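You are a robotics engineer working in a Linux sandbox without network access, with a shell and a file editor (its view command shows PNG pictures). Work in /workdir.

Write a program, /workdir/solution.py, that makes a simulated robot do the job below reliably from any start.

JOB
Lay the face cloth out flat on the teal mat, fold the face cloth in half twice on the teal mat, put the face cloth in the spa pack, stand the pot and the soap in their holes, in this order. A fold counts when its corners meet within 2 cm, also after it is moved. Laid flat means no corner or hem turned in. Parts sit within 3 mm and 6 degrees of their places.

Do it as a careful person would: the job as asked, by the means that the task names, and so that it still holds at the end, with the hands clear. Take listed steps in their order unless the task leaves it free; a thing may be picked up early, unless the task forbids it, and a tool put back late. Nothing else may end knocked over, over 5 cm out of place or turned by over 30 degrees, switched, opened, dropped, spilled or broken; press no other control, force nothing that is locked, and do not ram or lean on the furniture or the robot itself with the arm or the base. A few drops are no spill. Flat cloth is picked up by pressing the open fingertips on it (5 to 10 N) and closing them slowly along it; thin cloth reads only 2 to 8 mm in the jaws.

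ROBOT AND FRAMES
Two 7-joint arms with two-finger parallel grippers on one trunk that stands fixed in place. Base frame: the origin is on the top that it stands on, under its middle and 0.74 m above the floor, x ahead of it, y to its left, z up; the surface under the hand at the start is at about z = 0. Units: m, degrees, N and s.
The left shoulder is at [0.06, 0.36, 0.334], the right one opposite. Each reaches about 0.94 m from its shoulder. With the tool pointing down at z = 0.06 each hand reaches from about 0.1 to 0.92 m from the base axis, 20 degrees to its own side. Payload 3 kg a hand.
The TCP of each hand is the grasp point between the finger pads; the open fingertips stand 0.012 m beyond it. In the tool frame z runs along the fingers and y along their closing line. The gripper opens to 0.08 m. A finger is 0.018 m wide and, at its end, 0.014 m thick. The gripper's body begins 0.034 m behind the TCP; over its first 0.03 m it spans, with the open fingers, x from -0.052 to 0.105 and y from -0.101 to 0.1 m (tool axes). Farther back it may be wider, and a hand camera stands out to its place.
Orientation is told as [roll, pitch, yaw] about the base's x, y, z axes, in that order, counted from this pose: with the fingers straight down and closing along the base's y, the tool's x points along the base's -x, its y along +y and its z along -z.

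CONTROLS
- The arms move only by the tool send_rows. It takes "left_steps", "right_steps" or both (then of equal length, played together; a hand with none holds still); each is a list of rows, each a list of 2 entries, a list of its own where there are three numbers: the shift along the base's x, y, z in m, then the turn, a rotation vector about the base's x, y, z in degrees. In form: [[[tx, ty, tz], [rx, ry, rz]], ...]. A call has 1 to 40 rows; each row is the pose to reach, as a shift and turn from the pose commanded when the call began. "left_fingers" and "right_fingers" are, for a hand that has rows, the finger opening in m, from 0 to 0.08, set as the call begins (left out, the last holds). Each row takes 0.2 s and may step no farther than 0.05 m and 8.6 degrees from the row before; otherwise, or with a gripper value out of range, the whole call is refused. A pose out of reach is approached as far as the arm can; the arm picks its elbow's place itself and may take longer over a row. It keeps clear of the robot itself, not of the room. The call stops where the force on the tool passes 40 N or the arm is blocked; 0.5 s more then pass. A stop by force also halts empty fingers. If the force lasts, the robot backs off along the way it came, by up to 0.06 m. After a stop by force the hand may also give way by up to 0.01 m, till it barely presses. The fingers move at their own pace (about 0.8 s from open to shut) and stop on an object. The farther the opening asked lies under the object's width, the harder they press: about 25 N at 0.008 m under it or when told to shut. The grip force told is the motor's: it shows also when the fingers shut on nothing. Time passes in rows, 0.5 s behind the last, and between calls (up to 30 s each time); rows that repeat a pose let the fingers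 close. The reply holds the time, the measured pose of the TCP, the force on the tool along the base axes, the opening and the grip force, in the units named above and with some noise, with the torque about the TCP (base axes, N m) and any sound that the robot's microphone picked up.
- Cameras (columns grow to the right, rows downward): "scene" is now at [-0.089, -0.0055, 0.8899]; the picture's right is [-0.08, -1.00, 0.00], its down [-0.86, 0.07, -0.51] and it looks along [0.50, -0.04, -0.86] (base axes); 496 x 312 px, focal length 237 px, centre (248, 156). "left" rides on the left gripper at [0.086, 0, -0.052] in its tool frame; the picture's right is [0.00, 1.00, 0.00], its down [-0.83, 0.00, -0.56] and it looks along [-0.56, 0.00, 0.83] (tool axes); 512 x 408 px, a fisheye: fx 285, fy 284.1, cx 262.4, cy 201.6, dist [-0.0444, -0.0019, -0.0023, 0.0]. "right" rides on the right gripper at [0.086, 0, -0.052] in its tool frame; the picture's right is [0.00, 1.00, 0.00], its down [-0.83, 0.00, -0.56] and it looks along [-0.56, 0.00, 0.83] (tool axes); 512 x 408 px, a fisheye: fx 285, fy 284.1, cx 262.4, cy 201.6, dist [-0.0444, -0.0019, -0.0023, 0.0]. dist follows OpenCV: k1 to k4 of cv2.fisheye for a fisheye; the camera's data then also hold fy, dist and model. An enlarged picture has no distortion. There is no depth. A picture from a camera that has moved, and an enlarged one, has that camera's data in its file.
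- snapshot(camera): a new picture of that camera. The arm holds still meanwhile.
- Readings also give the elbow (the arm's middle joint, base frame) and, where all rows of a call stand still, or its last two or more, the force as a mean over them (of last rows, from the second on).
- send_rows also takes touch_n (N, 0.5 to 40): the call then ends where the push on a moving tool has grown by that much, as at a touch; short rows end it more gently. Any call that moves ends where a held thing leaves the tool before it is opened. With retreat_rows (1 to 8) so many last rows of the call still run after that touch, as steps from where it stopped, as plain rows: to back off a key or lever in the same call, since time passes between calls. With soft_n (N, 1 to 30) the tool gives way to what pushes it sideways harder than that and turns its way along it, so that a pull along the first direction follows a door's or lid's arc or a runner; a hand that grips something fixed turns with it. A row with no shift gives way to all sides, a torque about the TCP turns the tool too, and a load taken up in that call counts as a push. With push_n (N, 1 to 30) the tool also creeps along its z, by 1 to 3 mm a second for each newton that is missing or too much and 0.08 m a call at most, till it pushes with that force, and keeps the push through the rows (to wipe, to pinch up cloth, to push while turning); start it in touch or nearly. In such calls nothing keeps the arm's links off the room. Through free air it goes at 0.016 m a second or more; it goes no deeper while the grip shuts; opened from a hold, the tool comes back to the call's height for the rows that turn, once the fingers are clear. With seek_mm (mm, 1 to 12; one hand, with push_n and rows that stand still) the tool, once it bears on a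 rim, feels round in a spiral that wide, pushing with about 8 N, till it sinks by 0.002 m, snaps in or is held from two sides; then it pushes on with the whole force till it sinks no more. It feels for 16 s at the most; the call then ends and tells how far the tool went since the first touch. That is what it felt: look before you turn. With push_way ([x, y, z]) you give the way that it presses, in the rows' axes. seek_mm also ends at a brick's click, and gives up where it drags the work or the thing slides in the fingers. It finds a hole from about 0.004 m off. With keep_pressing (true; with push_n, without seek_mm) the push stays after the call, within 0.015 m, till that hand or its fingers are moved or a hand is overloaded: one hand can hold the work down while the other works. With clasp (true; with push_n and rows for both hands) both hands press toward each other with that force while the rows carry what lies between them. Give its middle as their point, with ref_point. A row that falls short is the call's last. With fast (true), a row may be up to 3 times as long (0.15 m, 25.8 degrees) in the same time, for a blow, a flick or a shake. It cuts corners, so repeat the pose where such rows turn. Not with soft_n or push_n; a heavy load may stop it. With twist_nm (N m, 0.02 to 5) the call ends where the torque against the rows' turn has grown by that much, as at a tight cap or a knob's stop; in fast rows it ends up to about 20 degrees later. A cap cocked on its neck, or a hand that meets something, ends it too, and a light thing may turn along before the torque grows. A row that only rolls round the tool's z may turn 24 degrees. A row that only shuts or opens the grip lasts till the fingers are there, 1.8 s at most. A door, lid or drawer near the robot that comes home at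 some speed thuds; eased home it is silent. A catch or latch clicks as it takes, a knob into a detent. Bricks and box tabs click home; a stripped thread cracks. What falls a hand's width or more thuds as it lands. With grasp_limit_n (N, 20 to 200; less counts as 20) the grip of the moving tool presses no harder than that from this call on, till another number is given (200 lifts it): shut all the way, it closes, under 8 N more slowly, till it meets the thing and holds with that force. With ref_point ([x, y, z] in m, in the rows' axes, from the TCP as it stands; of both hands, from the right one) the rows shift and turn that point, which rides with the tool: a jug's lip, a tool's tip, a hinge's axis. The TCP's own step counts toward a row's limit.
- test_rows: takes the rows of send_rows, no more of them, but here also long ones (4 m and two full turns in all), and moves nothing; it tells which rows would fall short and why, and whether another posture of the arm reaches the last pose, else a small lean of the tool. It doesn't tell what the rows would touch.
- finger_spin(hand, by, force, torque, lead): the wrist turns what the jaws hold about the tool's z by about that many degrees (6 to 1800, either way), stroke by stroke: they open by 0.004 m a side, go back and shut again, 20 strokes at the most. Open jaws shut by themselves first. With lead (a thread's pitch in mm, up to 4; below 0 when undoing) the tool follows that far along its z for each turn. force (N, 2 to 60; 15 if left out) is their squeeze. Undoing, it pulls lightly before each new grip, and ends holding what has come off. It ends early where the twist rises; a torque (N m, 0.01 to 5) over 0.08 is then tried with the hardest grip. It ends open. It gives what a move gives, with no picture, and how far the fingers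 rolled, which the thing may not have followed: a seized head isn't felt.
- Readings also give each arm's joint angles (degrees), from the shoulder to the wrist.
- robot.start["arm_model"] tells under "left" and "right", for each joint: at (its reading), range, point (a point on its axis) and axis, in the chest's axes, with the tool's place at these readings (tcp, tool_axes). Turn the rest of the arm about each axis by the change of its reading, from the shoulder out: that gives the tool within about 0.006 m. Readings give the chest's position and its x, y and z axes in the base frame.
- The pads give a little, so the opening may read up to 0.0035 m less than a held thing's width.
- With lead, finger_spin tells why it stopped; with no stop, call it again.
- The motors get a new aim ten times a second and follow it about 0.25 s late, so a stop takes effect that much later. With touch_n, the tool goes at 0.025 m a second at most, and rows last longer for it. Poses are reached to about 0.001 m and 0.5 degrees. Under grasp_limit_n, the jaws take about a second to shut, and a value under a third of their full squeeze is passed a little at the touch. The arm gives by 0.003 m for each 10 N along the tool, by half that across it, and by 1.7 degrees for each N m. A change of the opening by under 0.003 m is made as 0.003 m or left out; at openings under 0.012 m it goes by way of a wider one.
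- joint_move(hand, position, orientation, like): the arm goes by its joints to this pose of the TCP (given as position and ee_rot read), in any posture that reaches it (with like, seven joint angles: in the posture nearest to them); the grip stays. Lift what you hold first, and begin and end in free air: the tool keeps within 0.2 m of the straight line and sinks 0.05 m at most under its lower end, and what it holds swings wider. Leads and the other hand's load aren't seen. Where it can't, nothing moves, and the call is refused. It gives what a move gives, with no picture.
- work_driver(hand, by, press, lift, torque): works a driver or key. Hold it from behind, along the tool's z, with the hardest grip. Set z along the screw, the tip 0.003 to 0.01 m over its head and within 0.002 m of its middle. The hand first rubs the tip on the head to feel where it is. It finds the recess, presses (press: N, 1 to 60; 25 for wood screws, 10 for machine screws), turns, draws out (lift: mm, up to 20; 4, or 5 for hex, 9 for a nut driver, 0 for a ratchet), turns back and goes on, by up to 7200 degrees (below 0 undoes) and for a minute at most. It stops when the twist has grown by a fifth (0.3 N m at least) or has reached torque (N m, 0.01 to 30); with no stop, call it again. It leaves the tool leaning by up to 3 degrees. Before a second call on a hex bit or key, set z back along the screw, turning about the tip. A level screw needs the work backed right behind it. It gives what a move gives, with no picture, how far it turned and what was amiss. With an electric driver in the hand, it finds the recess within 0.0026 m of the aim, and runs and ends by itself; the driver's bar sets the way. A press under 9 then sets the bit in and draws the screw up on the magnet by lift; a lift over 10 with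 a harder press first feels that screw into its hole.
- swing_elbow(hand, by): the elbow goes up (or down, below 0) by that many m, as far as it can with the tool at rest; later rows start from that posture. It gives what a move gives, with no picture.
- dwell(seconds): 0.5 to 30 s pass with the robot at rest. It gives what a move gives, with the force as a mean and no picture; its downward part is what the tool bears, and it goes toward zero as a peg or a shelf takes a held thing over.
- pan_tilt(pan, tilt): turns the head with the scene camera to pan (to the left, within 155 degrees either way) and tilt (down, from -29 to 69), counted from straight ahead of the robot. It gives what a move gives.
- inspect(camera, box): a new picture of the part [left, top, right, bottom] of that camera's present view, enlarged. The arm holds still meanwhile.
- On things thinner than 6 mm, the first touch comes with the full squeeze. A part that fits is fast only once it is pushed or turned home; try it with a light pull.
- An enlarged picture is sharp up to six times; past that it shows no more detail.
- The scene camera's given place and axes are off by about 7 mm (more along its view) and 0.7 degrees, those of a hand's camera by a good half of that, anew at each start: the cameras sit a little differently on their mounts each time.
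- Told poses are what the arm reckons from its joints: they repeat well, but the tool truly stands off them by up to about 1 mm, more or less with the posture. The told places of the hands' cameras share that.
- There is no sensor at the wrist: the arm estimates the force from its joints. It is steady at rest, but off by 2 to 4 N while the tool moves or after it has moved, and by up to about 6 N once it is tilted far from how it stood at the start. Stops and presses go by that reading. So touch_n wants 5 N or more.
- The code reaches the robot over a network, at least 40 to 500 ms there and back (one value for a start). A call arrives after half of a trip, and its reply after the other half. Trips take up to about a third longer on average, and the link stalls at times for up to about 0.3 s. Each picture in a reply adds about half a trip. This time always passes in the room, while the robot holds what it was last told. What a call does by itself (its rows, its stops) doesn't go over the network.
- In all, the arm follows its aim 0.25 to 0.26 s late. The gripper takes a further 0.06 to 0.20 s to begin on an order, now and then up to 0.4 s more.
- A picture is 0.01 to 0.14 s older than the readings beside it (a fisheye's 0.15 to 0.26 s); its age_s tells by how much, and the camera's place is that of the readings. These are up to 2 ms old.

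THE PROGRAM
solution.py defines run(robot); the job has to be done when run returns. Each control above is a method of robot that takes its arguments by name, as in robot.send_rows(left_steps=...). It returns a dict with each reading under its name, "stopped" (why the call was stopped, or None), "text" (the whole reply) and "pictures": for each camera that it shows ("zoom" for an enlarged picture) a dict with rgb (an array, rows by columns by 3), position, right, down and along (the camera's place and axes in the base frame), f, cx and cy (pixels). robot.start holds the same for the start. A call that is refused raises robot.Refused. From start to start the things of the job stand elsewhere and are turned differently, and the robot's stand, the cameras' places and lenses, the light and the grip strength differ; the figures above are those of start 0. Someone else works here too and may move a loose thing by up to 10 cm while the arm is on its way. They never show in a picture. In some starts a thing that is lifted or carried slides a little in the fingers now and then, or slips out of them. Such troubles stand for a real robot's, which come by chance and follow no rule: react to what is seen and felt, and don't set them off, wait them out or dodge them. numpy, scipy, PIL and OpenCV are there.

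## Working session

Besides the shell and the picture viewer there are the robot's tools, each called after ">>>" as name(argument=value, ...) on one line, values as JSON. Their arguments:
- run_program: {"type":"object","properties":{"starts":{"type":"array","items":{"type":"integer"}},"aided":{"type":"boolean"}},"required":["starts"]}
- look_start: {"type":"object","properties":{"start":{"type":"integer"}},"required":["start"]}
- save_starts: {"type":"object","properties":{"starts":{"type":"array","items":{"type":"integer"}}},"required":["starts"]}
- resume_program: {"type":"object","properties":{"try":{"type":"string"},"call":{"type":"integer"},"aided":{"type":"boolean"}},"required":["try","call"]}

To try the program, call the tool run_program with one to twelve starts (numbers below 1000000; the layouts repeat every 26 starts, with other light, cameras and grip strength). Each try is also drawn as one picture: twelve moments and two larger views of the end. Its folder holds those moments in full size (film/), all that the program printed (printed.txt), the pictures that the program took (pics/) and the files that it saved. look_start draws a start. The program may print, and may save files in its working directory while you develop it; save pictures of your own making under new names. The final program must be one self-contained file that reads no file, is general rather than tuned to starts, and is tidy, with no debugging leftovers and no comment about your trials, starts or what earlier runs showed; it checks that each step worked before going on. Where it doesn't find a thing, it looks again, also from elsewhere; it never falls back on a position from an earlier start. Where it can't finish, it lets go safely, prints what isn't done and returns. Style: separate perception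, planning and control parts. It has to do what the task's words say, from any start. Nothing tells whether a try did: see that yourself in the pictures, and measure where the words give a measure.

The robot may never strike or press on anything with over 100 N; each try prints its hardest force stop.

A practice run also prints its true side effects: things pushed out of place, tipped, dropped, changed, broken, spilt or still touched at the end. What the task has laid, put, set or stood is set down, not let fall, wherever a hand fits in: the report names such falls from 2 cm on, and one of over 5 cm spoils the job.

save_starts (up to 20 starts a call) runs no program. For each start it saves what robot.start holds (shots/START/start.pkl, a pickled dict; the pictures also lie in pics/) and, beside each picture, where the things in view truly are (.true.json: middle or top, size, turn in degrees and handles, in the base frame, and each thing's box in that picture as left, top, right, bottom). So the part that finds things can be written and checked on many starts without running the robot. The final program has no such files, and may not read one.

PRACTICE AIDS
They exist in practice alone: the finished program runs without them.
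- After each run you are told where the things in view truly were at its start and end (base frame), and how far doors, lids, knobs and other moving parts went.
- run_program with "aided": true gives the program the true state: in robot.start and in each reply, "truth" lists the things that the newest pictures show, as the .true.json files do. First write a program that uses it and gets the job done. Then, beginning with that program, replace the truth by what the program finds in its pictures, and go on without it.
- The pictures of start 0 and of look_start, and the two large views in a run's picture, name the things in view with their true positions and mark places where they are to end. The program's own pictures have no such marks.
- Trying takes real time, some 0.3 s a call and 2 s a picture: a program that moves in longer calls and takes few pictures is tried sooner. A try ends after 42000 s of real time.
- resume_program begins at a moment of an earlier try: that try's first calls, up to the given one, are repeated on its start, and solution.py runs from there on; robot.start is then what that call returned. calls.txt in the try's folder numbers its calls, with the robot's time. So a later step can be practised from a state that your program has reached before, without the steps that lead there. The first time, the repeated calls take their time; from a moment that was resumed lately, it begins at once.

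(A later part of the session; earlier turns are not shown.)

```bash
cd /workdir; cat src/parts/e_arms.py
```

```text
# ======================================================================================
# Control
# ======================================================================================

class Arms:
    """The robot, led by paths."""

    def __init__(self, robot):
        self.robot, self.state = robot, dict(robot.start)
        self.cameras = {name: Camera() for name in ('scene', *HANDS)}
        self.at_rest = True
        self.shut = dict.fromkeys(HANDS, False)

    def call(self, control, **arguments):
        try:
            reply = getattr(self.robot, control)(**arguments)
        except self.robot.Refused as refusal:
            raise Setback(f'{control} was refused: {refusal}') from refusal
        self.state.update(reply)
        return reply

    def pose(self, hand):
        position, (roll, pitch, yaw) = np.array(self.state[f'{hand}_position']), self.state[f'{hand}_ee_rot']
        return np.array([*position, natural_yaw(hand, position[:2], yaw), pitch, roll])

    def where(self, hands):
        return {hand: self.pose(hand) for hand in hands}

    def width(self, hand):
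        return self.state[f'{hand}_width']

    def holds(self, hand):
        return self.shut[hand] and self.width(hand) > 0.0018

    def look(self, camera):
        """A picture, taken once the arms have come to rest."""
        if not self.at_rest:
            self.call('dwell', seconds=0.5)
            self.at_rest = True
        picture = self.call('snapshot', camera=camera)['pictures'][camera]
        return View(picture, self.cameras[camera], orientation(self.pose(camera)) if camera in HANDS else None)

    def enlarge(self, hand, view, points):
        """A sharper picture of the part of the hand's present view that shows the points."""
        pixels = np.clip(view.project(points), 0, np.array(view.rgb.shape[1::-1]) - 1).astype(int)
        box = [*pixels.min(0).tolist(), *pixels.max(0).tolist()]
        return View(self.call('inspect', camera=hand, box=box)['pictures']['zoom'], view.camera, view.wrist)

    def fill_in(self, path, step, turn):
        path = [{hand: np.array([*each[:3], natural_yaw(hand, each[:2], each[3]), *each[4:]])
                 for hand, each in waypoint.items()} for waypoint in path]
        return interpolate([self.where(path[0]), *path], step, turn)

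    def can_follow(self, path):
        rows = as_rows(self.fill_in(path, 0.15, 40)[:40], self.where(path[0]))
        return 'fall short' not in self.call('test_rows', **rows)['text']

    def send(self, waypoints, opening=None, **options):
        """One call's worth of waypoints; tells whether the call ended early, at a touch that was asked for."""
        rows = as_rows(waypoints, self.where(waypoints[0]))
        fingers = {} if opening is None else {f'{hand}_fingers': float(opening) for hand in waypoints[0]}
        self.at_rest = False
        reason = self.call('send_rows', **rows, **fingers, **options)['stopped']
        if opening is not None:
            self.shut.update(dict.fromkeys(waypoints[0], opening == 0))
        if reason and ('left the tool' in reason or not {'touch_n', 'seek_mm'} & set(options)):
            raise Setback(reason)
        return bool(reason)

    def move(self, path, step=0.04, opening=None, **options):
        """Follow the path, closely where it ends near the table; tells whether a touch ended the move."""
        waypoints = self.fill_in(path, step, 8)
        for first in range(0, len(waypoints), 40):
            batch = waypoints[first:first + 40]
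            if self.send(batch, None if first else opening, **options):
                return True
            for hand, goal in batch[-1].items():
                if length((self.pose(hand) - goal)[:3]) > (0.012 if goal[2] < 0.14 else 0.04):
                    raise Setback('a pose is out of reach')
        return False

    def stay(self, hands, rows=1, opening=None, **options):
        return self.send([self.where(hands)] * rows, opening, **options)

    def route(self, goal):
        return [at_least(self.where(goal), SAFE_HEIGHT), at_least(goal, SAFE_HEIGHT), goal]

    def carry(self, path, step=0.04):
        """Follow the path with something in every hand that moves."""
        self.move(path, step)
        if not all(map(self.holds, path[0])):
            raise Setback('the fingers lost their hold')

    def unwind(self, hand):
        """Park the hand with the arm in a posture like its first one."""
        with suppress(Setback):
            self.move([at_least(self.where([hand]), 0.2)])
        x, y, z, yaw, pitch, roll = PARKED[hand].tolist()
        self.at_rest = False
        self.call('joint_move', hand=hand, position=[x, y, z], orientation=[roll, pitch, yaw],
                  like=list(self.robot.start[f'{hand}_joint angles']))

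    def travel(self, goal, opening=None):
        """Go there by way of a safe height; an arm that gets stuck sets out again from a better posture."""
        try:
            self.move(self.route(goal), 0.045, opening)
        except Setback:
            for hand in goal:
                self.unwind(hand)
            self.move(self.route(goal), 0.045, opening)

    def park(self, hands=HANDS):
        away = {hand: PARKED[hand] for hand in hands if length((self.pose(hand) - PARKED[hand])[:3]) > 0.02}
        if away:
            self.travel(away)

    def make_way_for(self, hands):
        self.park([hand for hand in HANDS if hand not in hands])

    def visit(self, hand, goal, opening=None):
        """One hand goes there, with the other one out of its way."""
        self.make_way_for([hand])
        self.travel({hand: goal}, opening)

    def feel_down(self, hands, floor):
        """Go straight down till the hands touch something or reach the floor; tells whether they touched."""
        return self.move([at_height(self.where(hands), floor)], 0.01, touch_n=6)

    def shift(self, hands, by, step=0.02, opening=None):
        self.move([{hand: each + (*by, 0, 0, 0) for hand, each in self.where(hands).items()}], step, opening)

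    def rise(self, hands, by):
        self.shift(hands, (0, 0, by))

    def gather(self, hands, push):
        """Press the open fingertips on the cloth below and close them along it."""
        self.feel_down(hands, FINGERTIP + 0.003)
        for _ in range(4):
            before = self.where(hands)
            self.stay(hands, 3, push_n=push)
            if all(before[hand][2] - self.pose(hand)[2] < 0.004 for hand in hands):
                break
        if any(self.pose(hand)[2] > FINGERTIP + 0.031 for hand in hands):
            raise Setback('something hard is under the fingers')
        self.stay(hands, 1, 0, push_n=push)
        stalled = [hand for hand in hands if self.state[f'{hand}_grip_force'] < 12]
        if stalled:
            self.rise(stalled, 0.002)
            self.stay(stalled, 2, 0)

    def pinch(self, grip, opening, push=8, least=0.0025, inward=None):
        """Pinch up that much cloth. Given a point to move towards, a hand that misses tries again, wider."""
        self.travel(at_height(grip, 0.065), opening)
        hands = list(grip)
        for retries in range(0 if inward is None else 2, -1, -1):
            self.gather(hands, push)
            hands = [hand for hand in hands if self.width(hand) < least]
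            if not hands:
                return
            self.stay(hands, 1, opening)
            self.rise(hands, 0.025)
            if retries:
                opening += 0.012
                self.move([{hand: each + (*direction(inward - each[:2]) * 0.011, 0, 0, 0, 0)
                            for hand, each in self.where(hands).items()}], opening=opening)
        self.stay(list(grip), 1, opening)
        raise Setback('the fingers caught too little of the cloth')

    def unpinch(self, hand, opening, shift, push=7):
        """Press the held cloth down and spread it again with the opening fingers, moving on by the shift."""
        self.stay([hand], 1, push_n=push)
        here = self.pose(hand)
        self.send(solo(hand, *[here + (*shift * share, 0, 0, 0, 0) for share in (0, 0.33, 0.67, 1, 1)]), opening, push_n=push)
        self.rise([hand], 0.04)


class Lookout:
    """Takes the cameras to where they can find and measure things."""

    def __init__(self, arms):
        self.arms = arms
        self.mat = None
        self.last_seen = {}

    def wide_views(self):
        """Views of the table from one place after another."""
        yield self.arms.look('scene')
        self.arms.park()
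        yield self.arms.look('scene')
        for hand, places in (('left', ((0.42, 0.30), (0.52, 0.50), (0.50, 0.0))), ('right', ((0.42, -0.33),))):
            for place in places:
                self.arms.visit(hand, overhead(np.array(place), 0.33, 0))
                yield self.arms.look(hand)

    def locate(self, name, spot, measure):
        """Measure the thing where it was last seen, else wherever a wide view spots it."""
        for guess in itertools.chain([self.last_seen.get(name)], map(spot, self.wide_views())):
            found = None if guess is None else measure(guess)
            if found is not None:
                self.last_seen[name] = found
                return found
        raise Setback(f'the {name} is nowhere to be seen')

    def above(self, point, z=0.25):
        hand = 'left' if point[1] > self.mat.centre[1] - 0.15 else 'right'
        x, y, z, yaw, pitch, _ = overhead(point, z, 0 if hand == 'left' else 90)
        self.arms.visit(hand, pose(within_reach(hand, np.array([x, y]), z), z, yaw, pitch))
        return self.arms.look(hand)

    def both_above(self, point, yaw=90, pitch=0):
        self.arms.travel({hand: pose(point + Y * side * 0.145, 0.29, -side * yaw, pitch)
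                          for hand, side in zip(HANDS, (1, -1))})
        return [self.arms.look(hand) for hand in HANDS]

    def survey(self):
        """Find the mat, and by its edges how the hands' cameras sit."""
        def measure(mat):
            views = self.both_above(mat.centre + X * 0.06, 0, 15)
            views += self.both_above(mat.centre, 90) + self.both_above(mat.centre, 170)
            return calibrate(views, mat)

        self.mat = self.locate('mat', find_mat, measure)

    @staticmethod
    def home_in(guess, look, spot):
        """Look at the guess till what is spotted lies there; gives its frame, or None, and the last view."""
        for _ in range(3):
            view = look(guess.centre)
            found = spot(view, guess.centre)
            if found is None or length(found.centre - guess.centre) < 0.04:
                return found, view
            guess = found
        return None, view

    def pack(self):
        def measure(guess):
            pack, view = self.home_in(guess, self.above, lambda view, _: find_pack(view))
            return pack and fit_pack(view, pack)

        return self.locate('pack', find_pack, measure)

    def tray(self):
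        """The tray's frame, and the cloth's outline if it lies in there. From afar, the cloth marks the tray."""
        cloth = None

        def spot(view):
            outline = find_cloth([view], TRAY_RIM / 2)
            return outline and outline.box

        def measure(guess):
            nonlocal cloth
            tray, view = self.home_in(guess, self.above, find_tray)
            cloth = tray and cloth_in_tray(view, tray)
            return tray

        return self.locate('tray', spot, measure), cloth

    def cloth(self, near):
        """The cloth's outline, and the views that it comes from."""
        views = self.both_above(near)
        seen = find_cloth(views, LAYER)
        if seen is None or length(seen.box.centre - near) > 0.15:
            views = []
            for view in self.wide_views():
                seen = find_cloth([view], 3 * LAYER)
                if seen is not None:
                    views = [self.above(seen.box.centre, 0.3)]
                    break
        outline = views and find_cloth(views, LAYER - 0.001, Grid.around(seen.box.centre, 0.26, 0.001))
        if not outline:
            raise Setback('the cloth is nowhere to be seen')
        return outline, views

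    def strip(self, near):
        """The cloth folded once, with its hems towards the robot."""
        outline, views = self.cloth(near)
        return Stack.seen(views, outline.box.centre, 180, 2 * LAYER - 0.001)

    def square(self, guess):
        """The cloth folded twice, from straight above."""
        near = guess.centre
        for _ in range(3):
            self.arms.visit('left', overhead(near + X * 0.01, 0.19, -170, 20))
            square = Stack.seen([self.arms.look('left')], near, guess.yaw, guess.z + 4 * LAYER - 0.001)
            if length(square.frame.centre - near) < 0.04:
                return square
            near = square.frame.centre
        raise Setback('the folded cloth is not where it was left')

    def corners(self, square, side):
        """Sharp views of the square's corner on that side: from above, then from outside."""
        frame, outward, views = square.frame, np.array([1, side]), []
        patch = raised(frame.world(square.tip(side) - outward * 0.02 + box_corners((0.08, 0.08))), square.top / 2)
        for lean in ((0, 0), (0.06, 0.06), (0.085, -0.02), (-0.02, 0.085)):
            place = frame.world(square.tip(side) + outward * (np.array(lean) - 0.005))
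            self.arms.visit('left', overhead(place, 0.15, -90, 20))
            views.append(self.arms.enlarge('left', self.arms.look('left'), patch))
        return views

    def close_up(self, point, yaw):
        self.arms.visit('left', overhead(point, SAFE_HEIGHT, yaw))
        return self.arms.look('left')

    def hole(self, pack, part):
        """The pack's frame as it best tells the part's hole."""
        view = self.close_up(pack.world(part.hole), seating_yaw(pack, part))
        return fit_hole(view, pack, part) or pack

    def part(self, part):
        """Where the part stands, from two views that also tell the height of its foot."""
        def spot(view, _=None):
            return spot_part(view, part, part.height)

        def look(point, aside=-0.06):
            hand = 'left' if length(point - SHOULDER['left']) > 0.24 else 'right'
            yaw = heading(point - SHOULDER[hand])
            self.arms.visit(hand, overhead(point + unit(yaw + 90) * aside, 0.15, yaw))
            return self.arms.look(hand)

        def measure(guess):
            guess, view = self.home_in(guess, look, spot)
            if guess is None:
                return None
            views = [view, look(guess.centre, 0.06)]
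            starts = [spot_part(view, part, z + part.height) for z in (0, HOLE_FLOOR, INSERT_TOP)]
            fits = [fit_part(views, part, start or guess, lift=True) for start in starts]
            frame, share = max(fits, key=lambda fit: fit[1])
            return frame if share > 0.45 else None

        return self.locate(part.name, spot, measure)

    def held(self, hand, part):
        """Where the part sits in the hand, from the grasp point, along and across the jaws."""
        x, y, z, yaw = self.arms.pose(hand)[:4]
        jaws = Frame(np.array([x, y]), yaw)
        frame, share = fit_part([self.arms.look(hand)], part, Frame(jaws.centre, yaw + 90, z - GRIP_HEIGHT), True)
        return jaws.local(frame.centre) if share > 0.5 else None
```

```bash
cd /workdir; cat src/parts/f_job.py
```

```text
# ======================================================================================
# The job
# ======================================================================================

class ClothWork:
    """Takes the cloth from its tray to the pack."""
    LAYS = 20
    GAPS = (0.018, 0.018, 0.0185, 0.019, 0.0195, 0.023)

    def __init__(self, arms, lookout):
        self.arms, self.lookout = arms, lookout
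        self.chance = np.random.default_rng(0)
        self.site = self.tray = self.pack = None
        self.tray_moved, self.tray_pushed = np.zeros(2), False
        self.last_held = []

    def choose_site(self):
        """A place near the mat's middle that leaves the fingers room beside the pack."""
        (x, y), self.pack = self.lookout.mat.centre, self.lookout.pack()
        beside_pack = self.pack.world(box_corners(PACK))[:, 1].min() - 0.195
        self.site = np.array([x, np.clip(beside_pack, y - 0.02, y + 0.01)])

    def see_tray(self):
        """Find the tray and note how far the last push took it; gives the cloth's outline if it is in there."""
        before = self.tray
        self.tray, cloth = self.lookout.tray()
        if self.tray_pushed:
            self.tray_moved += self.tray.centre - before.centre
        self.tray_pushed = False
        return cloth

    def shove_tray(self, wanted, tolerance):
        """Move the tray till the shift that is still wanted is small; gives the cloth's outline if it is in there."""
        cloth = self.see_tray()
        for _ in range(3):
            shift = wanted()
            if length(shift) < tolerance:
                break
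            path = shove_path(self.tray, shift)
            self.arms.visit('left', at_height(path[0], 0.065)['left'], 0.08)
            if not self.arms.feel_down(['left'], path[0]['left'][2]):
                self.tray_pushed = True
                self.lookout.last_seen['tray'] = replace(self.tray, centre=self.tray.centre + shift)
                with suppress(Setback):
                    self.arms.move(path, 0.02)
            cloth = self.see_tray()
        return cloth

    def clear_tray(self):
        return self.shove_tray(lambda: clearing_shift(self.tray, self.site), 0.011)

    def restore_tray(self):
        if length(self.tray_moved) > 0.025:
            self.shove_tray(lambda: -self.tray_moved, 0.025)
        if length(self.tray_moved) > 0.045:
            raise Setback('the tray is not back in its place')

    def set_down(self):
        """Lay whatever the hands still hold of the cloth on the mat."""
        holding = [hand for hand in HANDS if self.arms.holds(hand)]
        if holding:
            hand, other = holding[0], HANDS[holding[0] == 'left']
            with suppress(Setback):
                self.arms.stay([other], 1, 0.05)
                self.arms.park([other])
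            with suppress(Setback):
                self.drape(hand)

    def drape(self, hand):
        *lift, lay = draping_path(hand, self.arms.pose(hand), self.site)
        try:
            self.arms.carry(lift)
            self.arms.move([lay], 0.035)
        finally:
            self.let_go([hand])

    def let_go(self, hands, opening=0.05):
        self.arms.stay(hands, 1, opening)
        self.last_held = [self.arms.pose(hand)[:2] for hand in hands]

    def stretch(self, widest):
        """Draw the hands apart till the cloth between them is taut; gives the gap to keep."""
        left, right = self.arms.where(HANDS).values()
        self.arms.move([abreast((left + right)[:2] / 2, widest, left[2])], 0.005, touch_n=6)
        return length((self.arms.pose('left') - self.arms.pose('right'))[:2]) - 0.004

    def lay(self, way, gap, inset, release):
        start, *path = laying_path(self.site, way, gap, inset, release)
        self.arms.carry([start])
        self.arms.move(path, 0.035)
        self.let_go(HANDS)

    def first_in_reach(self, paths):
        return next((path for path in paths if self.arms.can_follow(path)), None)

    def take_near_corner(self, near, far, opening):
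        """The left hand takes the cloth's corner in the tray's near left angle, if it can reach it."""
        arms, tray = self.arms, self.tray
        arms.park(['right'])
        route = self.first_in_reach(arms.route({'left': pose(near, 0.02, tray.yaw + turn, pitch)})
                                    for turn, pitch in ((-90, 0), (90, 0), (-90, 20), (90, -15)))
        if route is None:
            arms.park(['left'])
            return
        arms.travel(at_height(route[-1], 0.12), opening)
        outline = cloth_in_tray(arms.look('left'), tray)
        if outline is None or length(tray_grip(tray, outline, 1) - near) > 0.025:
            raise Setback('the cloth has moved')
        arms.pinch(route[-1], opening, inward=tray.centre)
        pulls = [[at_height(route[-1], 0.07), {'left': pose(aside_of(near, far), 0.10, tray.yaw - turn)}]
                 for turn in (110, 150, 190, 250)]
        arms.carry(self.first_in_reach(pulls) or pulls[0], 0.03)

    def take_far_corner(self, far, opening):
        arms, tray = self.arms, self.tray
        arms.travel({'right': pose(far - tray.axes[1] * 0.03, 0.16, tray.yaw + 90)}, opening)
        outline = cloth_in_tray(arms.look('right'), tray)
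        if outline and length(tray_grip(tray, outline, -1) - far) < 0.04:
            far = tray_grip(tray, outline, -1)
        arms.pinch({'right': pose(far, 0, tray.yaw + 90)}, opening, inward=tray.centre)
        arms.carry([at_height(arms.where(['right']), 0.10)], 0.03)

    def lay_from_tray(self):
        """Take the two corners at the tray's left side, one after the other, and lay the cloth out."""
        outline = self.clear_tray()
        if outline is None:
            raise Setback('the cloth is not in the tray')
        near, far = tray_grip(self.tray, outline, 1), tray_grip(self.tray, outline, -1)
        self.take_near_corner(near, far, 0.036)
        self.take_far_corner(far, 0.04)
        if not self.arms.holds('left'):
            self.set_down()
            return
        left, right = (each[:2] for each in self.arms.where(HANDS).values())
        middle, gap, line = (left + right) / 2, length(left - right), nearest_turn(heading(left - right), 150)
        self.arms.carry([abreast(middle + (0.03, 0.04), gap, 0.22, line - 15),
                         abreast(middle + (0.05, 0.08), gap, 0.34, max(90, line - 35)),
                         abreast(self.site - X * 0.14, gap, 0.34)])
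        self.lay(1, self.stretch(0.29), 0.04, 0.065)

    def walls(self):
        return np.vstack([self.tray.world(box_outline(TRAY)[0]), self.pack.world(box_outline(PACK)[0])])

    def lay_again(self, outline, attempt, opening=0.036):
        """Take the cloth by what looks like a hem and lay it anew; failing that, draw it out by one corner."""
        arms = self.arms
        options = holds(outline, opening, self.walls(), self.last_held, lambda: self.chance.uniform(0, 0.3 * attempt))
        for hold in itertools.islice(options, 4 if outline.size[0] > 0.2 else 0):
            if arms.can_follow(arms.route(at_height(hold.waypoint, 0.02)) + lifting_path(hold, self.site)):
                self.last_held = [hold.left, hold.right]
                arms.pinch(hold.waypoint, opening, inward=outline.box.centre)
                hold = replace(hold, left=arms.pose('left')[:2], right=arms.pose('right')[:2])
                arms.carry(lifting_path(hold, self.site))
                gap = length(hold.left - hold.right) if hold.is_hem else self.stretch(0.31)
                self.lay(hold.laying_way, gap, 0.003 + opening / 2, 0.05)
                return
        self.draw_out(outline)

    def draw_out(self, outline, opening=0.036):
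        for spot, jaw_line in loose_spots(outline, opening, self.walls(), lambda: self.chance.uniform(0, 0.15)):
            hand = 'left' if spot[1] > self.site[1] - 0.12 else 'right'
            grip = {hand: pose(spot, 0.02, natural_yaw(hand, spot, heading(jaw_line) - 90, 180))}
            self.arms.make_way_for([hand])
            if self.arms.can_follow(self.arms.route(grip)):
                self.arms.pinch(grip, opening, inward=outline.box.centre)
                self.drape(hand)
                return
        raise Setback('the cloth lies out of reach')

    def lies_on_site(self, corners):
        frame = square_frame(corners)
        return abs(frame.yaw) < 20 and all(self.lookout.mat.covers(corner, (MAT, MAT)) for corner in corners)

    def flatten(self, outline):
        """Lay the cloth out till it is seen to lie flat on the mat; gives its outline and corners."""
        areas = []
        for attempt in itertools.count():
            corners = outline and flat_corners(outline, 0.004 * (attempt > 3))
            if corners is not None and self.lies_on_site(corners):
                return outline, corners
            if attempt == self.LAYS:
                raise Setback('the cloth does not lie flat')
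            areas.append(outline.area / CLOTH ** 2 if outline else 0)
            try:
                if outline is None or self.tray.covers(outline.box.centre, TRAY):
                    self.lay_from_tray()
                elif has_stalled(areas):
                    areas.clear()
                    self.draw_out(outline)
                else:
                    self.lay_again(outline, attempt)
            except Setback:
                self.set_down()
            outline = self.lookout.cloth(self.site)[0]

    def fold_once(self, outline, corners, bias=0.0035, lean=35, drag=0.07):
        grip, lift, lay = first_fold(outline, corners, self.site, bias, lean, drag)
        self.arms.pinch(grip, 0.04)
        self.arms.carry(lift, 0.03)
        self.arms.move(lay, 0.025)
        self.let_go(HANDS)
        self.arms.shift(HANDS, (0.05, 0, 0.002))

    def fold_twice(self, side):
        """Check the first fold and make the second; gives the frame in which the square should then lie."""
        for opening in (0.052, 0.06):
            strip = self.lookout.strip(self.site)
            check_strip(strip)
            self.arms.park(['right'])
            grip, path = second_fold(strip, side, opening)
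            try:
                self.arms.pinch(grip, opening, 10, least=0.0055)
            except Setback:
                continue
            self.arms.move(path, 0.02)
            self.let_go(['left'], opening + 0.018)
            return Frame(strip.frame.world((0, -side * 0.085)), strip.frame.yaw)
        raise Setback('the fingers do not catch both layers of the strip')

    def corners_meet(self, square, side, gap):
        return square.outline.size[0] < 0.19 and corner_gap(square, -side, self.lookout.corners(square, -side)) < gap

    def smooth(self, square, side):
        above, down, along, up = smoothing_path(square, side)
        self.arms.travel(above, 0.04)
        self.arms.move([down], 0.012)
        self.arms.move([along], 0.005)
        self.arms.move([up])

    def settle(self, place, side, gap):
        """Stroke the square smooth till its corners are seen to meet; gives its frame."""
        for strokes_left in (2, 1, 0):
            square = self.lookout.square(place)
            place = square.frame
            if not square.is_curled() and self.corners_meet(square, side, gap):
                return place
            if square.outline.size[0] > 0.19 or not strokes_left:
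                break
            self.smooth(square, side)
        raise Setback('the corners do not meet after the second fold')

    def stow(self, place, side, lean=25):
        """Take the square into the pack; gives the frame in which it should then lie."""
        self.pack = self.lookout.pack()
        bay = bay_frame(self.pack)
        grip, peel = stowing_grip(self.lookout.square(place), side)
        over, *draw = stowing_path(bay, side, lean)
        self.arms.pinch(grip, 0.08, 12, least=0.012)
        self.arms.carry([*peel, over], 0.035)
        self.arms.move(draw, 0.015)
        self.arms.unpinch('left', 0.06, -0.012 * bay.axes[0])
        return Frame(bay.centre, bay.yaw + side * 90, BAY_FLOOR)

    def check_stowed(self, place, side, gap):
        self.pack = self.lookout.pack()
        square = self.lookout.square(place)
        check_in_bay(square, self.pack)
        if not self.corners_meet(square, side, gap):
            raise Setback('the corners do not meet in the pack')

    def carry_out(self):
        """Flatten, fold, fold and stow; whatever comes out badly sends the cloth back to the first step.

        Each round allows the corners a slightly wider gap, as it is seen, than the one before.
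        """
        self.choose_site()
        trouble = None
        for gap in self.GAPS:
            outline, corners = self.flatten(trouble and self.lookout.cloth(self.site)[0])
            side = turning_side(corners)
            try:
                self.fold_once(outline, corners)
                place = self.settle(self.fold_twice(side), side, gap)
                self.check_stowed(self.stow(place, side), side, gap)
                return
            except Setback as setback:
                trouble = setback
                self.set_down()
        raise trouble


class PartWork:
    """Stands the pot or the soap in its hole."""
    TRIES = 6

    def __init__(self, arms, lookout, part):
        self.arms, self.lookout, self.part = arms, lookout, part
        self.pack = None

    def obstacles(self):
        points = [self.pack.world(box_outline(PACK)[0])]
        if self.part is POT:
            with suppress(Setback):
                points.append(self.lookout.part(SOAP).world(SOAP.outline()[0]))
        return np.vstack(points)

    def choose_grasp(self, frame, obstacles, opening):
        liked = seating_yaw(self.pack, self.part)
        for hand in HANDS:
            self.arms.make_way_for([hand])
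            for yaw in grasping_yaws(hand, self.part, frame, obstacles, opening, liked):
                first, *rest = grasping_path(hand, frame, yaw)
                if self.arms.can_follow(self.arms.route(first) + rest):
                    return hand, yaw
        raise Setback(f'the {self.part.name} is out of reach')

    def pick(self, hand, frame, yaw, opening):
        """Grasp the part; gives how it is seen to sit in the fingers."""
        arms, part = self.arms, self.part
        arms.travel(grasping_path(hand, frame, yaw)[0])
        frame, share = fit_part([arms.look(hand)], part, frame)
        if not part.is_round:
            yaw = nearest_turn(frame.yaw - 90, yaw, 180)
        arms.move(grasping_path(hand, frame, yaw)[1:2], opening=opening)
        again, share_again = fit_part([arms.look(hand)], part, frame)
        if min(share, share_again) < 0.45 or length(again.centre - frame.centre) > 0.006:
            raise Setback(f'the {part.name} has moved')
        arms.feel_down([hand], frame.z + GRIP_HEIGHT)
        if arms.pose(hand)[2] > frame.z + GRIP_HEIGHT + 0.005:
            raise Setback(f'the fingers do not fit round the {part.name}')
        arms.stay([hand], 3, 0, grasp_limit_n=20)
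        if abs(arms.width(hand) - part.size[0]) > 0.004:
            self.let_go(hand)
            raise Setback(f'the fingers missed the {part.name}')
        return self.lookout.held(hand, part)

    def sink(self):
        """Lower the part till it bears on something; gives how far it then stands above the hole's floor."""
        seated = HOLE_FLOOR + GRIP_HEIGHT
        self.arms.feel_down(['left'], seated - 0.002)
        return self.arms.pose('left')[2] - seated

    def rub_in(self):
        """Press the part down and move it to and fro along the jaws, so that an end on the rim slips off."""
        here = self.arms.pose('left')
        self.arms.send(solo('left', *[here + (*unit(here[3]) * shift, 0, 0, 0, 0)
                                      for shift in (0, 0.002, 0.004, 0.002, -0.001, -0.004, -0.002, 0)]), push_n=6)

    def insert(self, grasped):
        arms, part = self.arms, self.part
        here, yaw = arms.pose('left'), seating_yaw(self.pack, part)
        places = way_to_hole(self.pack, part, here[:2])
        arms.carry(carrying_path('left', places, here[3], yaw), 0.03)
        held = self.lookout.held('left', part)
        slide = 0.0 if held is None or grasped is None else held[0] - grasped[0]
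        goal = places[-1] - unit(yaw) * slide * (abs(slide) > 0.0025)
        arms.move(solo('left', pose(goal, 0.06, yaw)), 0.01)
        proud = self.sink()
        if proud > 0.009:
            arms.stay(['left'], 3, push_n=8, seek_mm=5)
            proud = self.sink()
        if proud > 0.003:
            self.rub_in()
            proud = self.sink()
        if proud > 0.009:
            raise Setback(f'the {part.name} does not go into its hole')
        self.let_go('left')

    def let_go(self, hand):
        self.arms.stay([hand], 3, min(self.arms.width(hand) + 0.008, 0.08))
        self.arms.rise([hand], 0.04)
        self.lookout.last_seen[self.part.name] = Frame(self.arms.pose(hand)[:2])

    def set_on_mat(self, hand):
        """Set the held part down where the left hand takes it with ease."""
        here, handy = self.arms.pose(hand), self.lookout.mat.world((-0.08, 0.08))
        places = [here[:2], handy]
        if self.pack.covers(here[:2], PACK):
            places[1:] = way_to_hole(self.pack, self.part, handy)[-2::-1]
        try:
            self.arms.carry(carrying_path(hand, places, here[3], heading(handy - SHOULDER[hand])), 0.03)
        finally:
            self.arms.feel_down([hand], GRIP_HEIGHT - 0.005)
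            self.let_go(hand)

    def is_seated(self):
        """Whether the part is seen at its hole and its top is felt to be as low as it belongs."""
        arms, part, pack = self.arms, self.part, self.pack
        hole, yaw = pack.world(part.hole), seating_yaw(pack, part)
        frame, share = fit_part([self.lookout.close_up(hole, yaw)], part, Frame(hole, pack.yaw, HOLE_FLOOR))
        if share < 0.4 or length(frame.centre - hole) > 0.008:
            return False
        top = HOLE_FLOOR + part.height + FINGERTIP
        arms.move(solo('left', pose(hole, top + 0.025, yaw)), opening=0)
        touched = arms.feel_down(['left'], top - 0.004)
        felt = arms.pose('left')[2]
        arms.rise(['left'], 0.04)
        return touched and felt < top + 0.003

    def attempt(self):
        """One go at bringing the part home; tells whether it sits in its hole afterwards."""
        part = self.part
        self.pack = self.lookout.pack()
        obstacles, frame = self.obstacles(), self.lookout.part(part)
        at_hole = length(frame.centre - self.pack.world(part.hole)) < 0.008
        if at_hole and self.is_seated():
            return True
        if not at_hole:
            self.pack = self.lookout.hole(self.pack, part)
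        in_pack = self.pack.covers(frame.centre, PACK)
        frame = replace(frame, z=max(frame.z, HOLE_FLOOR) if in_pack else 0.0)
        opening = part.size[0] + (0.01 if in_pack else 0.018)
        hand, yaw = self.choose_grasp(frame, obstacles, opening)
        grasped = self.pick(hand, frame, yaw, opening)
        if hand == 'right' or at_hole:
            self.set_on_mat(hand)
            return False
        self.insert(grasped)
        return self.is_seated()

    def carry_out(self):
        trouble = Setback(f'the {self.part.name} does not sit in its hole')
        for _ in range(self.TRIES):
            try:
                if self.attempt():
                    return
            except Setback as setback:
                trouble = setback
                for hand in filter(self.arms.holds, HANDS):
                    with suppress(Setback):
                        self.set_on_mat(hand)
        raise trouble


def work_through(*steps):
    """Do the steps in their order; where one fails, stop and tell what is left undone."""
    for index, (name, step) in enumerate(steps):
        try:
            step()
        except Exception as trouble:
            print(f'Not done: {name} ({trouble})', *(f'Not done: {later}' for later, _ in steps[index + 1:]), sep='\n')
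            return


def run(robot):
    arms = Arms(robot)
    lookout = Lookout(arms)
    cloth = ClothWork(arms, lookout)
    work_through(('find the mat', lookout.survey),
                 ('lay out, fold and stow the cloth', cloth.carry_out),
                 ('stand the pot in its hole', PartWork(arms, lookout, POT).carry_out),
                 ('stand the soap in its hole', PartWork(arms, lookout, SOAP).carry_out))
    work_through(('put the tray back', cloth.restore_tray))
    work_through(('take the hands clear', arms.park))
```

```bash
cd /workdir; cat src/parts/z_dev.py; cat src/x36.py; cat tools/dry.py
```

```text
# ---- development wrapper (not part of the program) ----
import os, pickle, time, traceback
DEV = dict(n=0, rec=[], tag='', truth={}, log=open('log.txt', 'w'), arms=None, start=int(os.getcwd().split('start')[-1]))
def say(*a):
    t = DEV['arms'].state['t'] if DEV['arms'] else 0
    DEV['log'].write(f"{DEV['n']:4d} {t:6.1f} " + ' '.join(str(x) for x in a) + '\n'); DEV['log'].flush()
def mm(v): return np.round(np.asarray(v, float) * 1000).astype(int).tolist()
def true(name, key='centre'): return next((t for t in DEV['truth'] if t['name'] == name and key in t), None)
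def cloth_truth():
    t = true('face cloth')
    if not t: return ''
    c = np.array(t['own_corners']); xy = c[:, :2]
    far = max(length(a - b) for a in xy for b in xy)
    if t['lies_open'] > 0.65: d = 'sides %s mid %s' % (mm([length(xy[i] - xy[i - 1]) for i in range(4)]), mm(xy.mean(0)))
    elif far > 0.1: d = 'c0-c3 %s c1-c2 %s' % (mm(c[0] - c[3]), mm(c[1] - c[2]))
    else: d = 'x %s y %s z %s SPREAD %d' % (mm(xy[:, 0] - xy[:, 0].mean()), mm(xy[:, 1] - xy[:, 1].mean()), mm(c[:, 2]), round(far * 1000))
    return 'TRUE open %.2f top %d %s' % (t['lies_open'], t['top_z'] * 1000, d)
_call = Arms.call
def call(self, control, **kw):
    DEV['arms'] = self; DEV['n'] += 1
    r = _call(self, control, **kw)
    if r.get('pictures'):
        DEV['truth'] = r.get('truth') or []
        cam = kw.get('camera')
        DEV['rec'].append(dict(n=DEV['n'], t=self.state['t'], control=control, camera=cam, tag=DEV['tag'], truth=DEV['truth'], width=self.width('left'),
                               pose=self.pose(cam) if cam in HANDS else None))
    for l in r['text'].split('\n'):
        if l and not l.startswith(('t:', 'left_', 'right_', 'left j', 'right j', 'chest', 'head', 'truth', 'stops so far', 'every row')) and 'changed by as much' not in l and control not in ('snapshot', 'inspect'):
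            say('   TXT', control, l[:170])
    return r
Arms.call = call
_init = Setback.__init__
_print = print
def print(*a, **k): _print(*a, **k); say('PRINT', *a); e = traceback.format_exc(); 'Setback' in e.split('\n')[-2] or say('ERROR', e)
def _sinit(self, *a): _init(self, *a); say('SETBACK', *a)
Setback.__init__ = _sinit
def dump():
    pickle.dump(dict(rec=DEV['rec'], notes=DEV.get('notes', []), cams={k: (c.cast, c.mount) for k, c in DEV['arms'].cameras.items()}), open('rec.pkl', 'wb'))
def wrap(cls, name, after=None, tag=False):
    f = getattr(cls, name)
    def g(self, *a, **k):
        if tag: DEV['tag'] = name; say('>>', name)
        r = f(self, *a, **k)
        if after:
            try: after(self, r, *a, **k)
            except Setback: raise
            except Exception: say('DEVERR', traceback.format_exc())
        return r
    setattr(cls, name, g)
def fr(f): return '%s %.1f z%.1f' % (np.round(f.centre * 1000, 1).tolist(), f.yaw, f.z * 1000)
def tr(name):
    t = true(name); return 'TRUE %s %s tilt %s foot %s' % (mm(t['centre'][:2]), t['yaw'], t['tilt'], t['foot_top_z'][0]) if t else ''
FULL = {'pot': 'night cream pot', 'soap': 'boxed soap'}
def zoom(view, cam, point, half):
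    px = view.project(raised(point + box_corners((2 * half, 2 * half)), 0.012)); lo, hi = px.min(0), px.max(0)
    box = [int(max(lo[0], 0)), int(max(lo[1], 0)), int(min(hi[0], 511)), int(min(hi[1], 407))]
    if box[2] - box[0] > 20 and box[3] - box[1] > 20: DEV['arms'].call('inspect', camera=cam, box=box)
def stack_text(s): return 'size %s area %.3f at %s' % (mm(s.outline.size), s.outline.area / 0.09, fr(s.frame))
def after_cloth(self, r, *a):
    o = r[0]
    say('cloth area %.3f' % (o.area / 0.09), 'corners', [(mm(c.point), round(c.angle)) for c in o.corners], 'flat' if flat_corners(o) is not None else '', cloth_truth()); dump()
def after_square(self, s, guess):
    say('stack', 5 if guess.z else 4, stack_text(s), 'CURLED' if s.is_curled() else '', cloth_truth())
    if true('face cloth'): log_square('pack' if guess.z else 'mat', s.frame, DEV['side'])
    dump()
def after_strip(self, s, *a):
    say('RES fold1', stack_text(s), 'w', mm([s.extent(0, 1, l) + s.extent(0, -1, l) for l in (0.12, -0.12)]), cloth_truth())
    if true('face cloth'): log_strip('final', s.frame, DEV['side'])
def after_pinch(self, r, grip, *a, **k):
    say('pinch', *['%s %s w%.1f g%.0f' % (h[0], mm(self.pose(h)[:3]), self.width(h) * 1000, self.state[h + '_grip_force']) for h in grip])
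wrap(Lookout, 'survey', lambda s, r: say('mat', fr(s.mat), true('teal mat', 'top')), True)
wrap(Lookout, 'pack', lambda s, r: say('pack', fr(r), tr('spa pack')))
wrap(Lookout, 'hole', lambda s, r, p, part: say('hole', fr(r), 'same' if r is p else '', tr('spa pack')))
wrap(Lookout, 'tray', lambda s, r: say('tray', fr(r[0]), bool(r[1]), tr('face cloth tray')))
wrap(Lookout, 'part', lambda s, r, p: say(p.name, fr(r), tr(FULL[p.name])))
wrap(Lookout, 'held', lambda s, r, h, p: say('held', None if r is None else np.round(r * 1000, 1), 'tcp', np.round(s.arms.pose(h)[:4] * [1000, 1000, 1000, 1], 1).tolist(), tr(FULL[p.name])))
def after_corners(self, r, stack, side):
    hands = {"left": side}
    DEV.setdefault('notes', []).append(dict(n=DEV['n'], kind='corners', count=len(r), centre=stack.frame.centre, yaw=stack.frame.yaw, top=stack.top, hands=dict(hands), tips={h: stack.frame.world(stack.tip(s)) for h, s in hands.items()}, order=DEV.get('order'), layers=DEV.get('layers'))); dump()
wrap(Lookout, 'corners', after_corners)
wrap(Lookout, 'cloth', after_cloth); wrap(Lookout, 'square', after_square); wrap(Lookout, 'strip', after_strip); wrap(Arms, 'pinch', after_pinch)
wrap(Arms, 'feel_down', lambda s, r, hands, floor: DEV['tag'] in ('insert', 'is_seated', 'pick') and say('felt', r, round(s.pose(hands[0])[2] * 1000, 1), 'torque', s.state[hands[0] + '_torque']))
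wrap(Arms, 'gather', lambda s, r, hands, p: say('gather', *['%s %s w%.1f g%.0f' % (h[0], mm(s.pose(h)[:3]), s.width(h) * 1000, s.state[h + '_grip_force']) for h in hands]))
wrap(Arms, 'carry', lambda s, r, path, *a: say('carried', *['%s w%.1f g%.0f' % (h[0], s.width(h) * 1000, s.state[h + '_grip_force']) for h in path[0]]))
for _n in ('lay_from_tray', 'lay_again', 'draw_out', 'drape', 'restore_tray'): wrap(ClothWork, _n, None, True)
wrap(ClothWork, 'stretch', lambda s, r, w: say('stretched', mm(r)))
def after_flat(s, r, *a):
    say('RES flat', cloth_truth()); side = DEV['side'] = turning_side(r[1])
    if true('face cloth'):
        name, best = note_class(-1); DEV['layers'] = DEV['order'][::side]; say('CLASS', name, 'side', side, 'best', best)
wrap(ClothWork, 'flatten', after_flat)
for _n in ('fold_once', 'fold_twice', 'smooth', 'stow'): wrap(ClothWork, _n, None, True)
wrap(ClothWork, 'check_stowed', lambda s, r, *a: say('RES ACCEPTED', tr('spa pack')))
_gap = corner_gap
def corner_gap(*a):
    g = _gap(*a); say('GAP %.1f' % (g * 1000)); return g
wrap(PartWork, 'set_on_mat', None, True); wrap(PartWork, 'rub_in', lambda s, r: say('rubbed')); wrap(Arms, 'unwind', None, True); wrap(PartWork, 'pick', None, True); wrap(PartWork, 'insert', None, True)
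def after_seated(s, r):
    t, p = true(FULL[s.part.name]), true('spa pack')
    say('RES seated', s.part.name, r, tr(FULL[s.part.name]), t and p and np.round((Frame(np.array(p['centre'][:2]), p['yaw']).local(t['centre'][:2]) - s.part.hole) * 1000, 1)); dump()
wrap(PartWork, 'is_seated', after_seated, True)


# ---- experiment helpers ----
def own():
    t = true('face cloth')
    if not t: raise Setback('no truth')
    return np.array(t['own_corners'])
def offsets(frame, side):
    q = own()[DEV['layers']]; d = (q[:, :2] - q[1, :2]) @ frame.axes.T * (1, -side)
    return q, d, max(length(a - b) for a in d for b in d)
def log_square(tag, frame, side):
    q, d, S = offsets(frame, side)
    say('LAY %-7s top %2d at %s x %s u %s z %s S %d' % (tag, true('face cloth')['top_z'] * 1000, mm(frame.local(q[1, :2]) * (1, -side)), mm(d[:, 0]), mm(d[:, 1]), mm(q[:, 2]), round(S * 1000)))
    return S
def log_strip(tag, frame, side):
    br, tr, tl, bl = own()[DEV['order']][:, :2]; M = frame.axes; e = {1: M @ (bl - tl), -1: M @ (br - tr)}
    say('STR %-22s %s top %2d side %d bottom %s moving %s still %s' % (tag, ''.join(map(str, DEV['order'])), true('face cloth')['top_z'] * 1000, side, mm(frame.local((bl + br) / 2) * (1, side)), mm(e[side] * (1, side)), mm(e[-side] * (1, side))))
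    return e[side] * (1, side), e[-side] * (1, side)
def note_class(way):
    c = own(); d = (c[:, :2] - c[:, :2].mean(0)) * way; f = lambda a, b: int(np.argmax(d @ (a, b)))
    order = DEV['order'] = [f(-1, -1), f(1, -1), f(1, 1), f(-1, 1)]; name = ''.join(map(str, order))
    return name, (1 if name in ('1230', '3012', '3210', '1032') else -1)
_run = run
def run(robot):
    t0 = time.time()
    try: _run(robot)
    except Exception: say('ERROR', traceback.format_exc()); raise
    finally:
        say('END real %d s' % (time.time() - t0))
        if DEV['arms']: dump()


# ---- experiment 36 ----
DEV['round'] = 0
class Late(Exception): pass
_fold_once, _stow, _check, _again, _part = ClothWork.fold_once, ClothWork.stow, ClothWork.check_stowed, Lookout.cloth, PartWork.carry_out
def fold_once(self, outline, corners):
    DEV['round'] += 1; v = ((0.0035, 35, 0.07), (0.0035, 52, 0.05))[(DEV['start'] + DEV['round']) % 2]; say('VAR fold1', v)
    return _fold_once(self, outline, corners, *v)
def stow(self, place, side):
    lean = (25, 40)[(DEV['start'] // 2 + DEV['round']) % 2]; say('VAR stow', lean)
    return _stow(self, place, side, lean)
def check(self, *a):
    _check(self, *a)
    if self.arms.state['t'] < 380: raise Setback('forced redo')
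def cloth(self, near):
    if self.arms.state['t'] > 820 and DEV['tag'] != 'fold_twice': raise Late('out of time')
    return _again(self, near)
def part(self):
    if self.arms.state['t'] > 900: raise Late('out of time')
    _part(self)
ClothWork.fold_once, ClothWork.stow, ClothWork.check_stowed, Lookout.cloth, PartWork.carry_out = fold_once, stow, check, cloth, part
"""Dry run of solution.py against a fake robot with a crude renderer (catches python errors and refused rows)."""
import sys,os,pickle,json,runpy,numpy as np,cv2
from scipy.spatial.transform import Rotation as Rot
st=sys.argv[1]; FAIL=float(os.environ.get('FAIL',0)); rng=np.random.default_rng(int(os.environ.get('SEED',0)))
U=lambda a:np.array([np.cos(np.radians(a)),np.sin(np.radians(a))])
CAM=np.array([[0,1,0],[-0.829,0,-0.559],[-0.559,0,0.829]]); DOWN=np.diag([-1.,1,-1]); H=('left','right')
def loc(P,c,yaw): d=P-c; return d@U(yaw),d@U(yaw+90)
def box(P,c,yaw,sx,sy): a,b=loc(P,c,yaw); return (abs(a)<sx/2)&(abs(b)<sy/2)
class Fake:
    class Refused(Exception): pass
    def __init__(s):
        s.start=pickle.load(open('/workdir/shots/%d/start.pkl'%(int(st)%26),'rb'))
        T=json.load(open('/workdir/shots/%d/pics/000_scene.true.json'%(int(st)%26)))['things']
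        g=lambda n,k='centre':next(([np.array(t[k][:2]),t.get('yaw',0),0.0] for t in T if t['name']==n and k in t),None)
        s.mat=g('teal mat','top'); s.tray=g('face cloth tray') or [g('face cloth')[0],90,0]; s.pack=g('spa pack'); s.pot=g('night cream pot'); s.soap=g('boxed soap')
        s.cloth=['tray']; s.held={}; s.s=dict(s.start,stopped=None,text='',pictures={}); s.n=0; s.rays={}; s.w={}
    def shape(s):
        k=s.cloth[0]
        if k=='tray': return s.tray[0],s.tray[1],0.17,0.195,0.02
        return (s.cloth[1],s.cloth[2])+{'curl':(.23,.3,.005),'flat':(.298,.3,.005),'strip':(.148,.305,.008),'square':(.155,.16,.02)}[k]
    def render(s,p):
        h,w=p['rgb'].shape[:2]; key=(w,p['f'])
        if key not in s.rays:
            u,v=np.meshgrid(np.arange(w)+.5-p['cx'],np.arange(h)+.5-p['cy']); x,y=u/p['f'],v/p.get('fy',p['f'])
            if p.get('model')=='fisheye':
                td=np.hypot(x,y)+1e-9; t=td.copy()
                for _ in range(8): t=td/(1+sum(k*t**(2*i+2) for i,k in enumerate(p['dist'])))
                s.rays[key]=np.stack([np.sin(t)*x/td,np.sin(t)*y/td,np.cos(t)],-1)
            else: s.rays[key]=np.stack([x,y,np.ones_like(x)],-1)
        D=s.rays[key]@np.array([p['right'],p['down'],p['along']]); o=np.array(p['position']); S=(D[...,:2]/np.maximum(-D[...,2:],1e-3)).astype(np.float32)
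        im=np.full((h,w,3),150.); P=lambda z:o[:2]+S*(o[2]-z)
        im[box(P(0),s.mat[0],0,.39,.39)]=(40,95,100); L=[]
        pc,py=s.pack[:2]; hp=pc+U(py)*.1033-U(py+90)*.0516; hs=pc+U(py)*.1033+U(py+90)*.036
        holes=lambda Q:(np.linalg.norm(Q-hp,axis=-1)<.0195)|box(Q,hs,py,.037,.089)
        L+=[(.004,lambda Q:box(Q,pc,py,.286,.212),(215,210,200)),(.002,lambda Q:box(Q,*s.tray[:2],.19,.21),(150,148,145))]
        for z in(.008,.012,.017,.022): L.append((z,lambda Q:box(Q,pc+U(py)*.103,py,.074,.2)&~holes(Q),(30,75,80)))
        for z in(0,.007,.014,.021,.028,.035): L.append((z,lambda Q:box(Q,pc,py,.286,.212)&~box(Q,pc,py,.276,.202),(70,105,55)))
        L.append((.039,lambda Q:box(Q,*s.tray[:2],.19,.21)&~box(Q,*s.tray[:2],.182,.202),(225,222,220)))
        if 'cloth' not in s.held.values() or s.cloth[0]=='tray': c=s.shape(); L.append((c[4],lambda Q:box(Q,*c[:4]),(200,130,140)))
        for dz in(0,.008,.016,.023,.027,.032): L.append((s.pot[2]+dz,lambda Q:np.linalg.norm(Q-s.pot[0],axis=-1)<.0175,(50,50,110) if dz>.02 else (220,220,220)))
        for dz in(0,.004,.009,.013,.018,.022,.027): L.append((s.soap[2]+dz,lambda Q:box(Q,*s.soap[:2],.033,.085),(200,165,60)))
        for z,f,col in sorted(L,key=lambda l:l[0]): im[f(P(z))]=col
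        return cv2.GaussianBlur(im,(0,0),0.6).astype(np.uint8)
    def snapshot(s,camera):
        s.n+=1; p=dict(s.start['pictures'][camera])
        if camera in H:
            T=Rot.from_euler('xyz',s.s[camera+'_ee_rot'],degrees=True).as_matrix()@DOWN; A=CAM@T.T
            p.update(position=np.array(s.s[camera+'_position'])+T@[.086,0,-.052],right=A[0],down=A[1],along=A[2])
        p['rgb']=s.render(p)
        if os.environ.get('SAVE'): cv2.imwrite('%03d.png'%s.n,p['rgb'][...,::-1])
        c=s.shape(); k=s.cloth[0]; L={'strip':[(.07,-.15),(.08,-.152),(.08,.148),(.07,.15)],'square':[(.07,-.07),(.08,-.07),(.08,-.09),(.07,-.07)]}.get(k,[(-.15,-.15),(.15,-.15),(.15,.15),(-.15,.15)])
        T=[dict(name='face cloth',centre=[*c[0],0],own_corners=[[*(c[0]+l),.005] for l in L],top_z=.02,lies_open={'strip':.5,'square':.28}.get(k,1))]
        return dict(s.s,pictures={camera:p},stopped=None,truth=T)
    def inspect(s,camera,box):
        assert all(isinstance(b,int) for b in box) and box[0]<box[2] and box[1]<box[3]
        r=s.snapshot(camera); return dict(r,pictures={'zoom':r['pictures'][camera]})
    def test_rows(s,**k): json.dumps(k); s.n+=1; return dict(stopped=None,text='left hand would fall short' if rng.random()<FAIL else 'every row is in reach',pictures={})
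    def send_rows(s,**k):
        s.n+=1; s.s=dict(s.s,stopped=None); L=set(); json.dumps(k); rel=[]
        for h in H:
            if h+'_steps' not in k: assert h+'_fingers' not in k; continue
            R=k[h+'_steps']; assert 1<=len(R)<=40; L.add(len(R)); p,q=np.zeros(3),Rot.identity(); p0=np.array(s.s[h+'_position'])
            f=k.get(h+'_fingers')
            if f is not None:
                s.last=f or getattr(s,'last',.08)
                assert 0<=f<=0.08; s.s[h+'_width']=f; s.s[h+'_grip_force']=20 if f==0 else 0
                if f>0 and h in s.held: rel.append((h,s.held.pop(h),p0))
                if f==0 and h in s.held: s.s[h+'_width']=s.w[h]
                elif f==0 and p0[2]<0.045 and rng.random()>FAIL:
                    n=next((n for n in('pot','soap') if np.linalg.norm(getattr(s,n)[0]-p0[:2])<.01),'cloth'); s.held[h]=n
                    s.s[h+'_width']={'pot':.0336,'soap':.0326}.get(n) or {'strip':.009 if s.last>.045 else .004,'square':.016 if s.last>.065 else .009}.get(s.cloth[0],.004); s.w=dict(getattr(s,'w',{}),**{h:s.s[h+'_width']}); s.at=p0
            for a,b in R:
                b=Rot.from_rotvec(b,degrees=True); assert np.linalg.norm(a-p)<=0.05 and np.degrees((b*q.inv()).magnitude())<=8.6,(a,p); p,q=np.array(a),b
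            p1=p+p0
            if 'touch_n' in k and h not in s.held:
                for n,ht in(('pot',.032),('soap',.027)):
                    t=getattr(s,n)
                    if s.s[h+'_width']<.01 and np.linalg.norm(t[0]-p1[:2])<.01 and p1[2]<t[2]+ht+.012: p1[2]=t[2]+ht+.012; s.s['stopped']='touch'
            if abs(p0[2]-.028)<.002 and abs(p1[2]-.028)<.002 and len(R)>2 and h not in s.held and f is None and np.linalg.norm(p)>.005: s.tray[0]=s.tray[0]+np.array(R[-2][0][:2])-R[0][0][:2]
            assert p1[2]>0.008,p1
            s.s[h+'_position']=list(p1); e=(q*Rot.from_euler('xyz',s.s[h+'_ee_rot'],degrees=True)).as_euler('xyz',degrees=True); s.s[h+'_ee_rot']=list(e)
            if s.held.get(h) in('pot','soap'):
                setattr(s,s.held[h],[p1[:2],e[2]+90,max(p1[2]-.0275,0)])
                if rng.random()<FAIL/2: getattr(s,s.held.pop(h))[2]=0; s.s[h+'_width']=0; s.s['stopped']='the held thing left the tool'
            elif h in s.held and rng.random()<FAIL/8: s.held.pop(h); s.s[h+'_width']=0; s.s['stopped']='the held thing left the tool'; s.cloth=['curl',s.mat[0],20]
        for h,n,p0 in rel[:1]:
            if n!='cloth': getattr(s,n)[2]=.008 if box(p0[:2],*s.pack[:2],.28,.21) else 0; continue
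            c=s.cloth; site=np.array([.5,s.mat[0][1]+.005])
            if np.linalg.norm(p0-s.at)<.01 or (len(rel)==2 and c[0]=='strip' and np.linalg.norm(p0[:2]-s.at[:2])<.3 and p0[2]<.03): continue
            if c[0]=='square' and s.w[h]<.012: s.cloth=['strip',site+[.015,0],0] if abs(p0[1]-site[1])>.085 and p0[2]<.026 else c; continue
            if c[0]=='square' and p0[1]<s.mat[0][1]+.19 and p0[2]<.035: s.cloth=['square',p0[:2],0]; continue
            if len(rel)==2: s.cloth=['curl',site,0] if c[0]=='tray' else ['strip',site+[.015,0],0] if c[0]=='flat' and p0[2]<.03 else ['flat',site,2]
            elif c[0]=='strip' and p0[2]<.048 and n=='cloth': s.cloth=['square',c[1]-[0,.075],0]
            elif c[0]=='square' and p0[1]>s.mat[0][1]+.19: s.cloth=['square',s.pack[0]-U(s.pack[1])*.038,s.pack[1]-90]
            else: s.cloth=['curl',site,35]
        assert len(L)==1; s.s['t']+=0.2*L.pop()+0.7
        return s.s
    def __getattr__(s,n):
        assert n in('pan_tilt','dwell','swing_elbow','joint_move'),n
        return lambda **k: s.s
os.makedirs('/tmp/dry_start'+st,exist_ok=True); os.chdir('/tmp/dry_start'+st)
f=Fake(); runpy.run_path('/workdir/solution.py')['run'](f); print('dry ok',f.n,round(f.s['t']),file=sys.stderr)
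```

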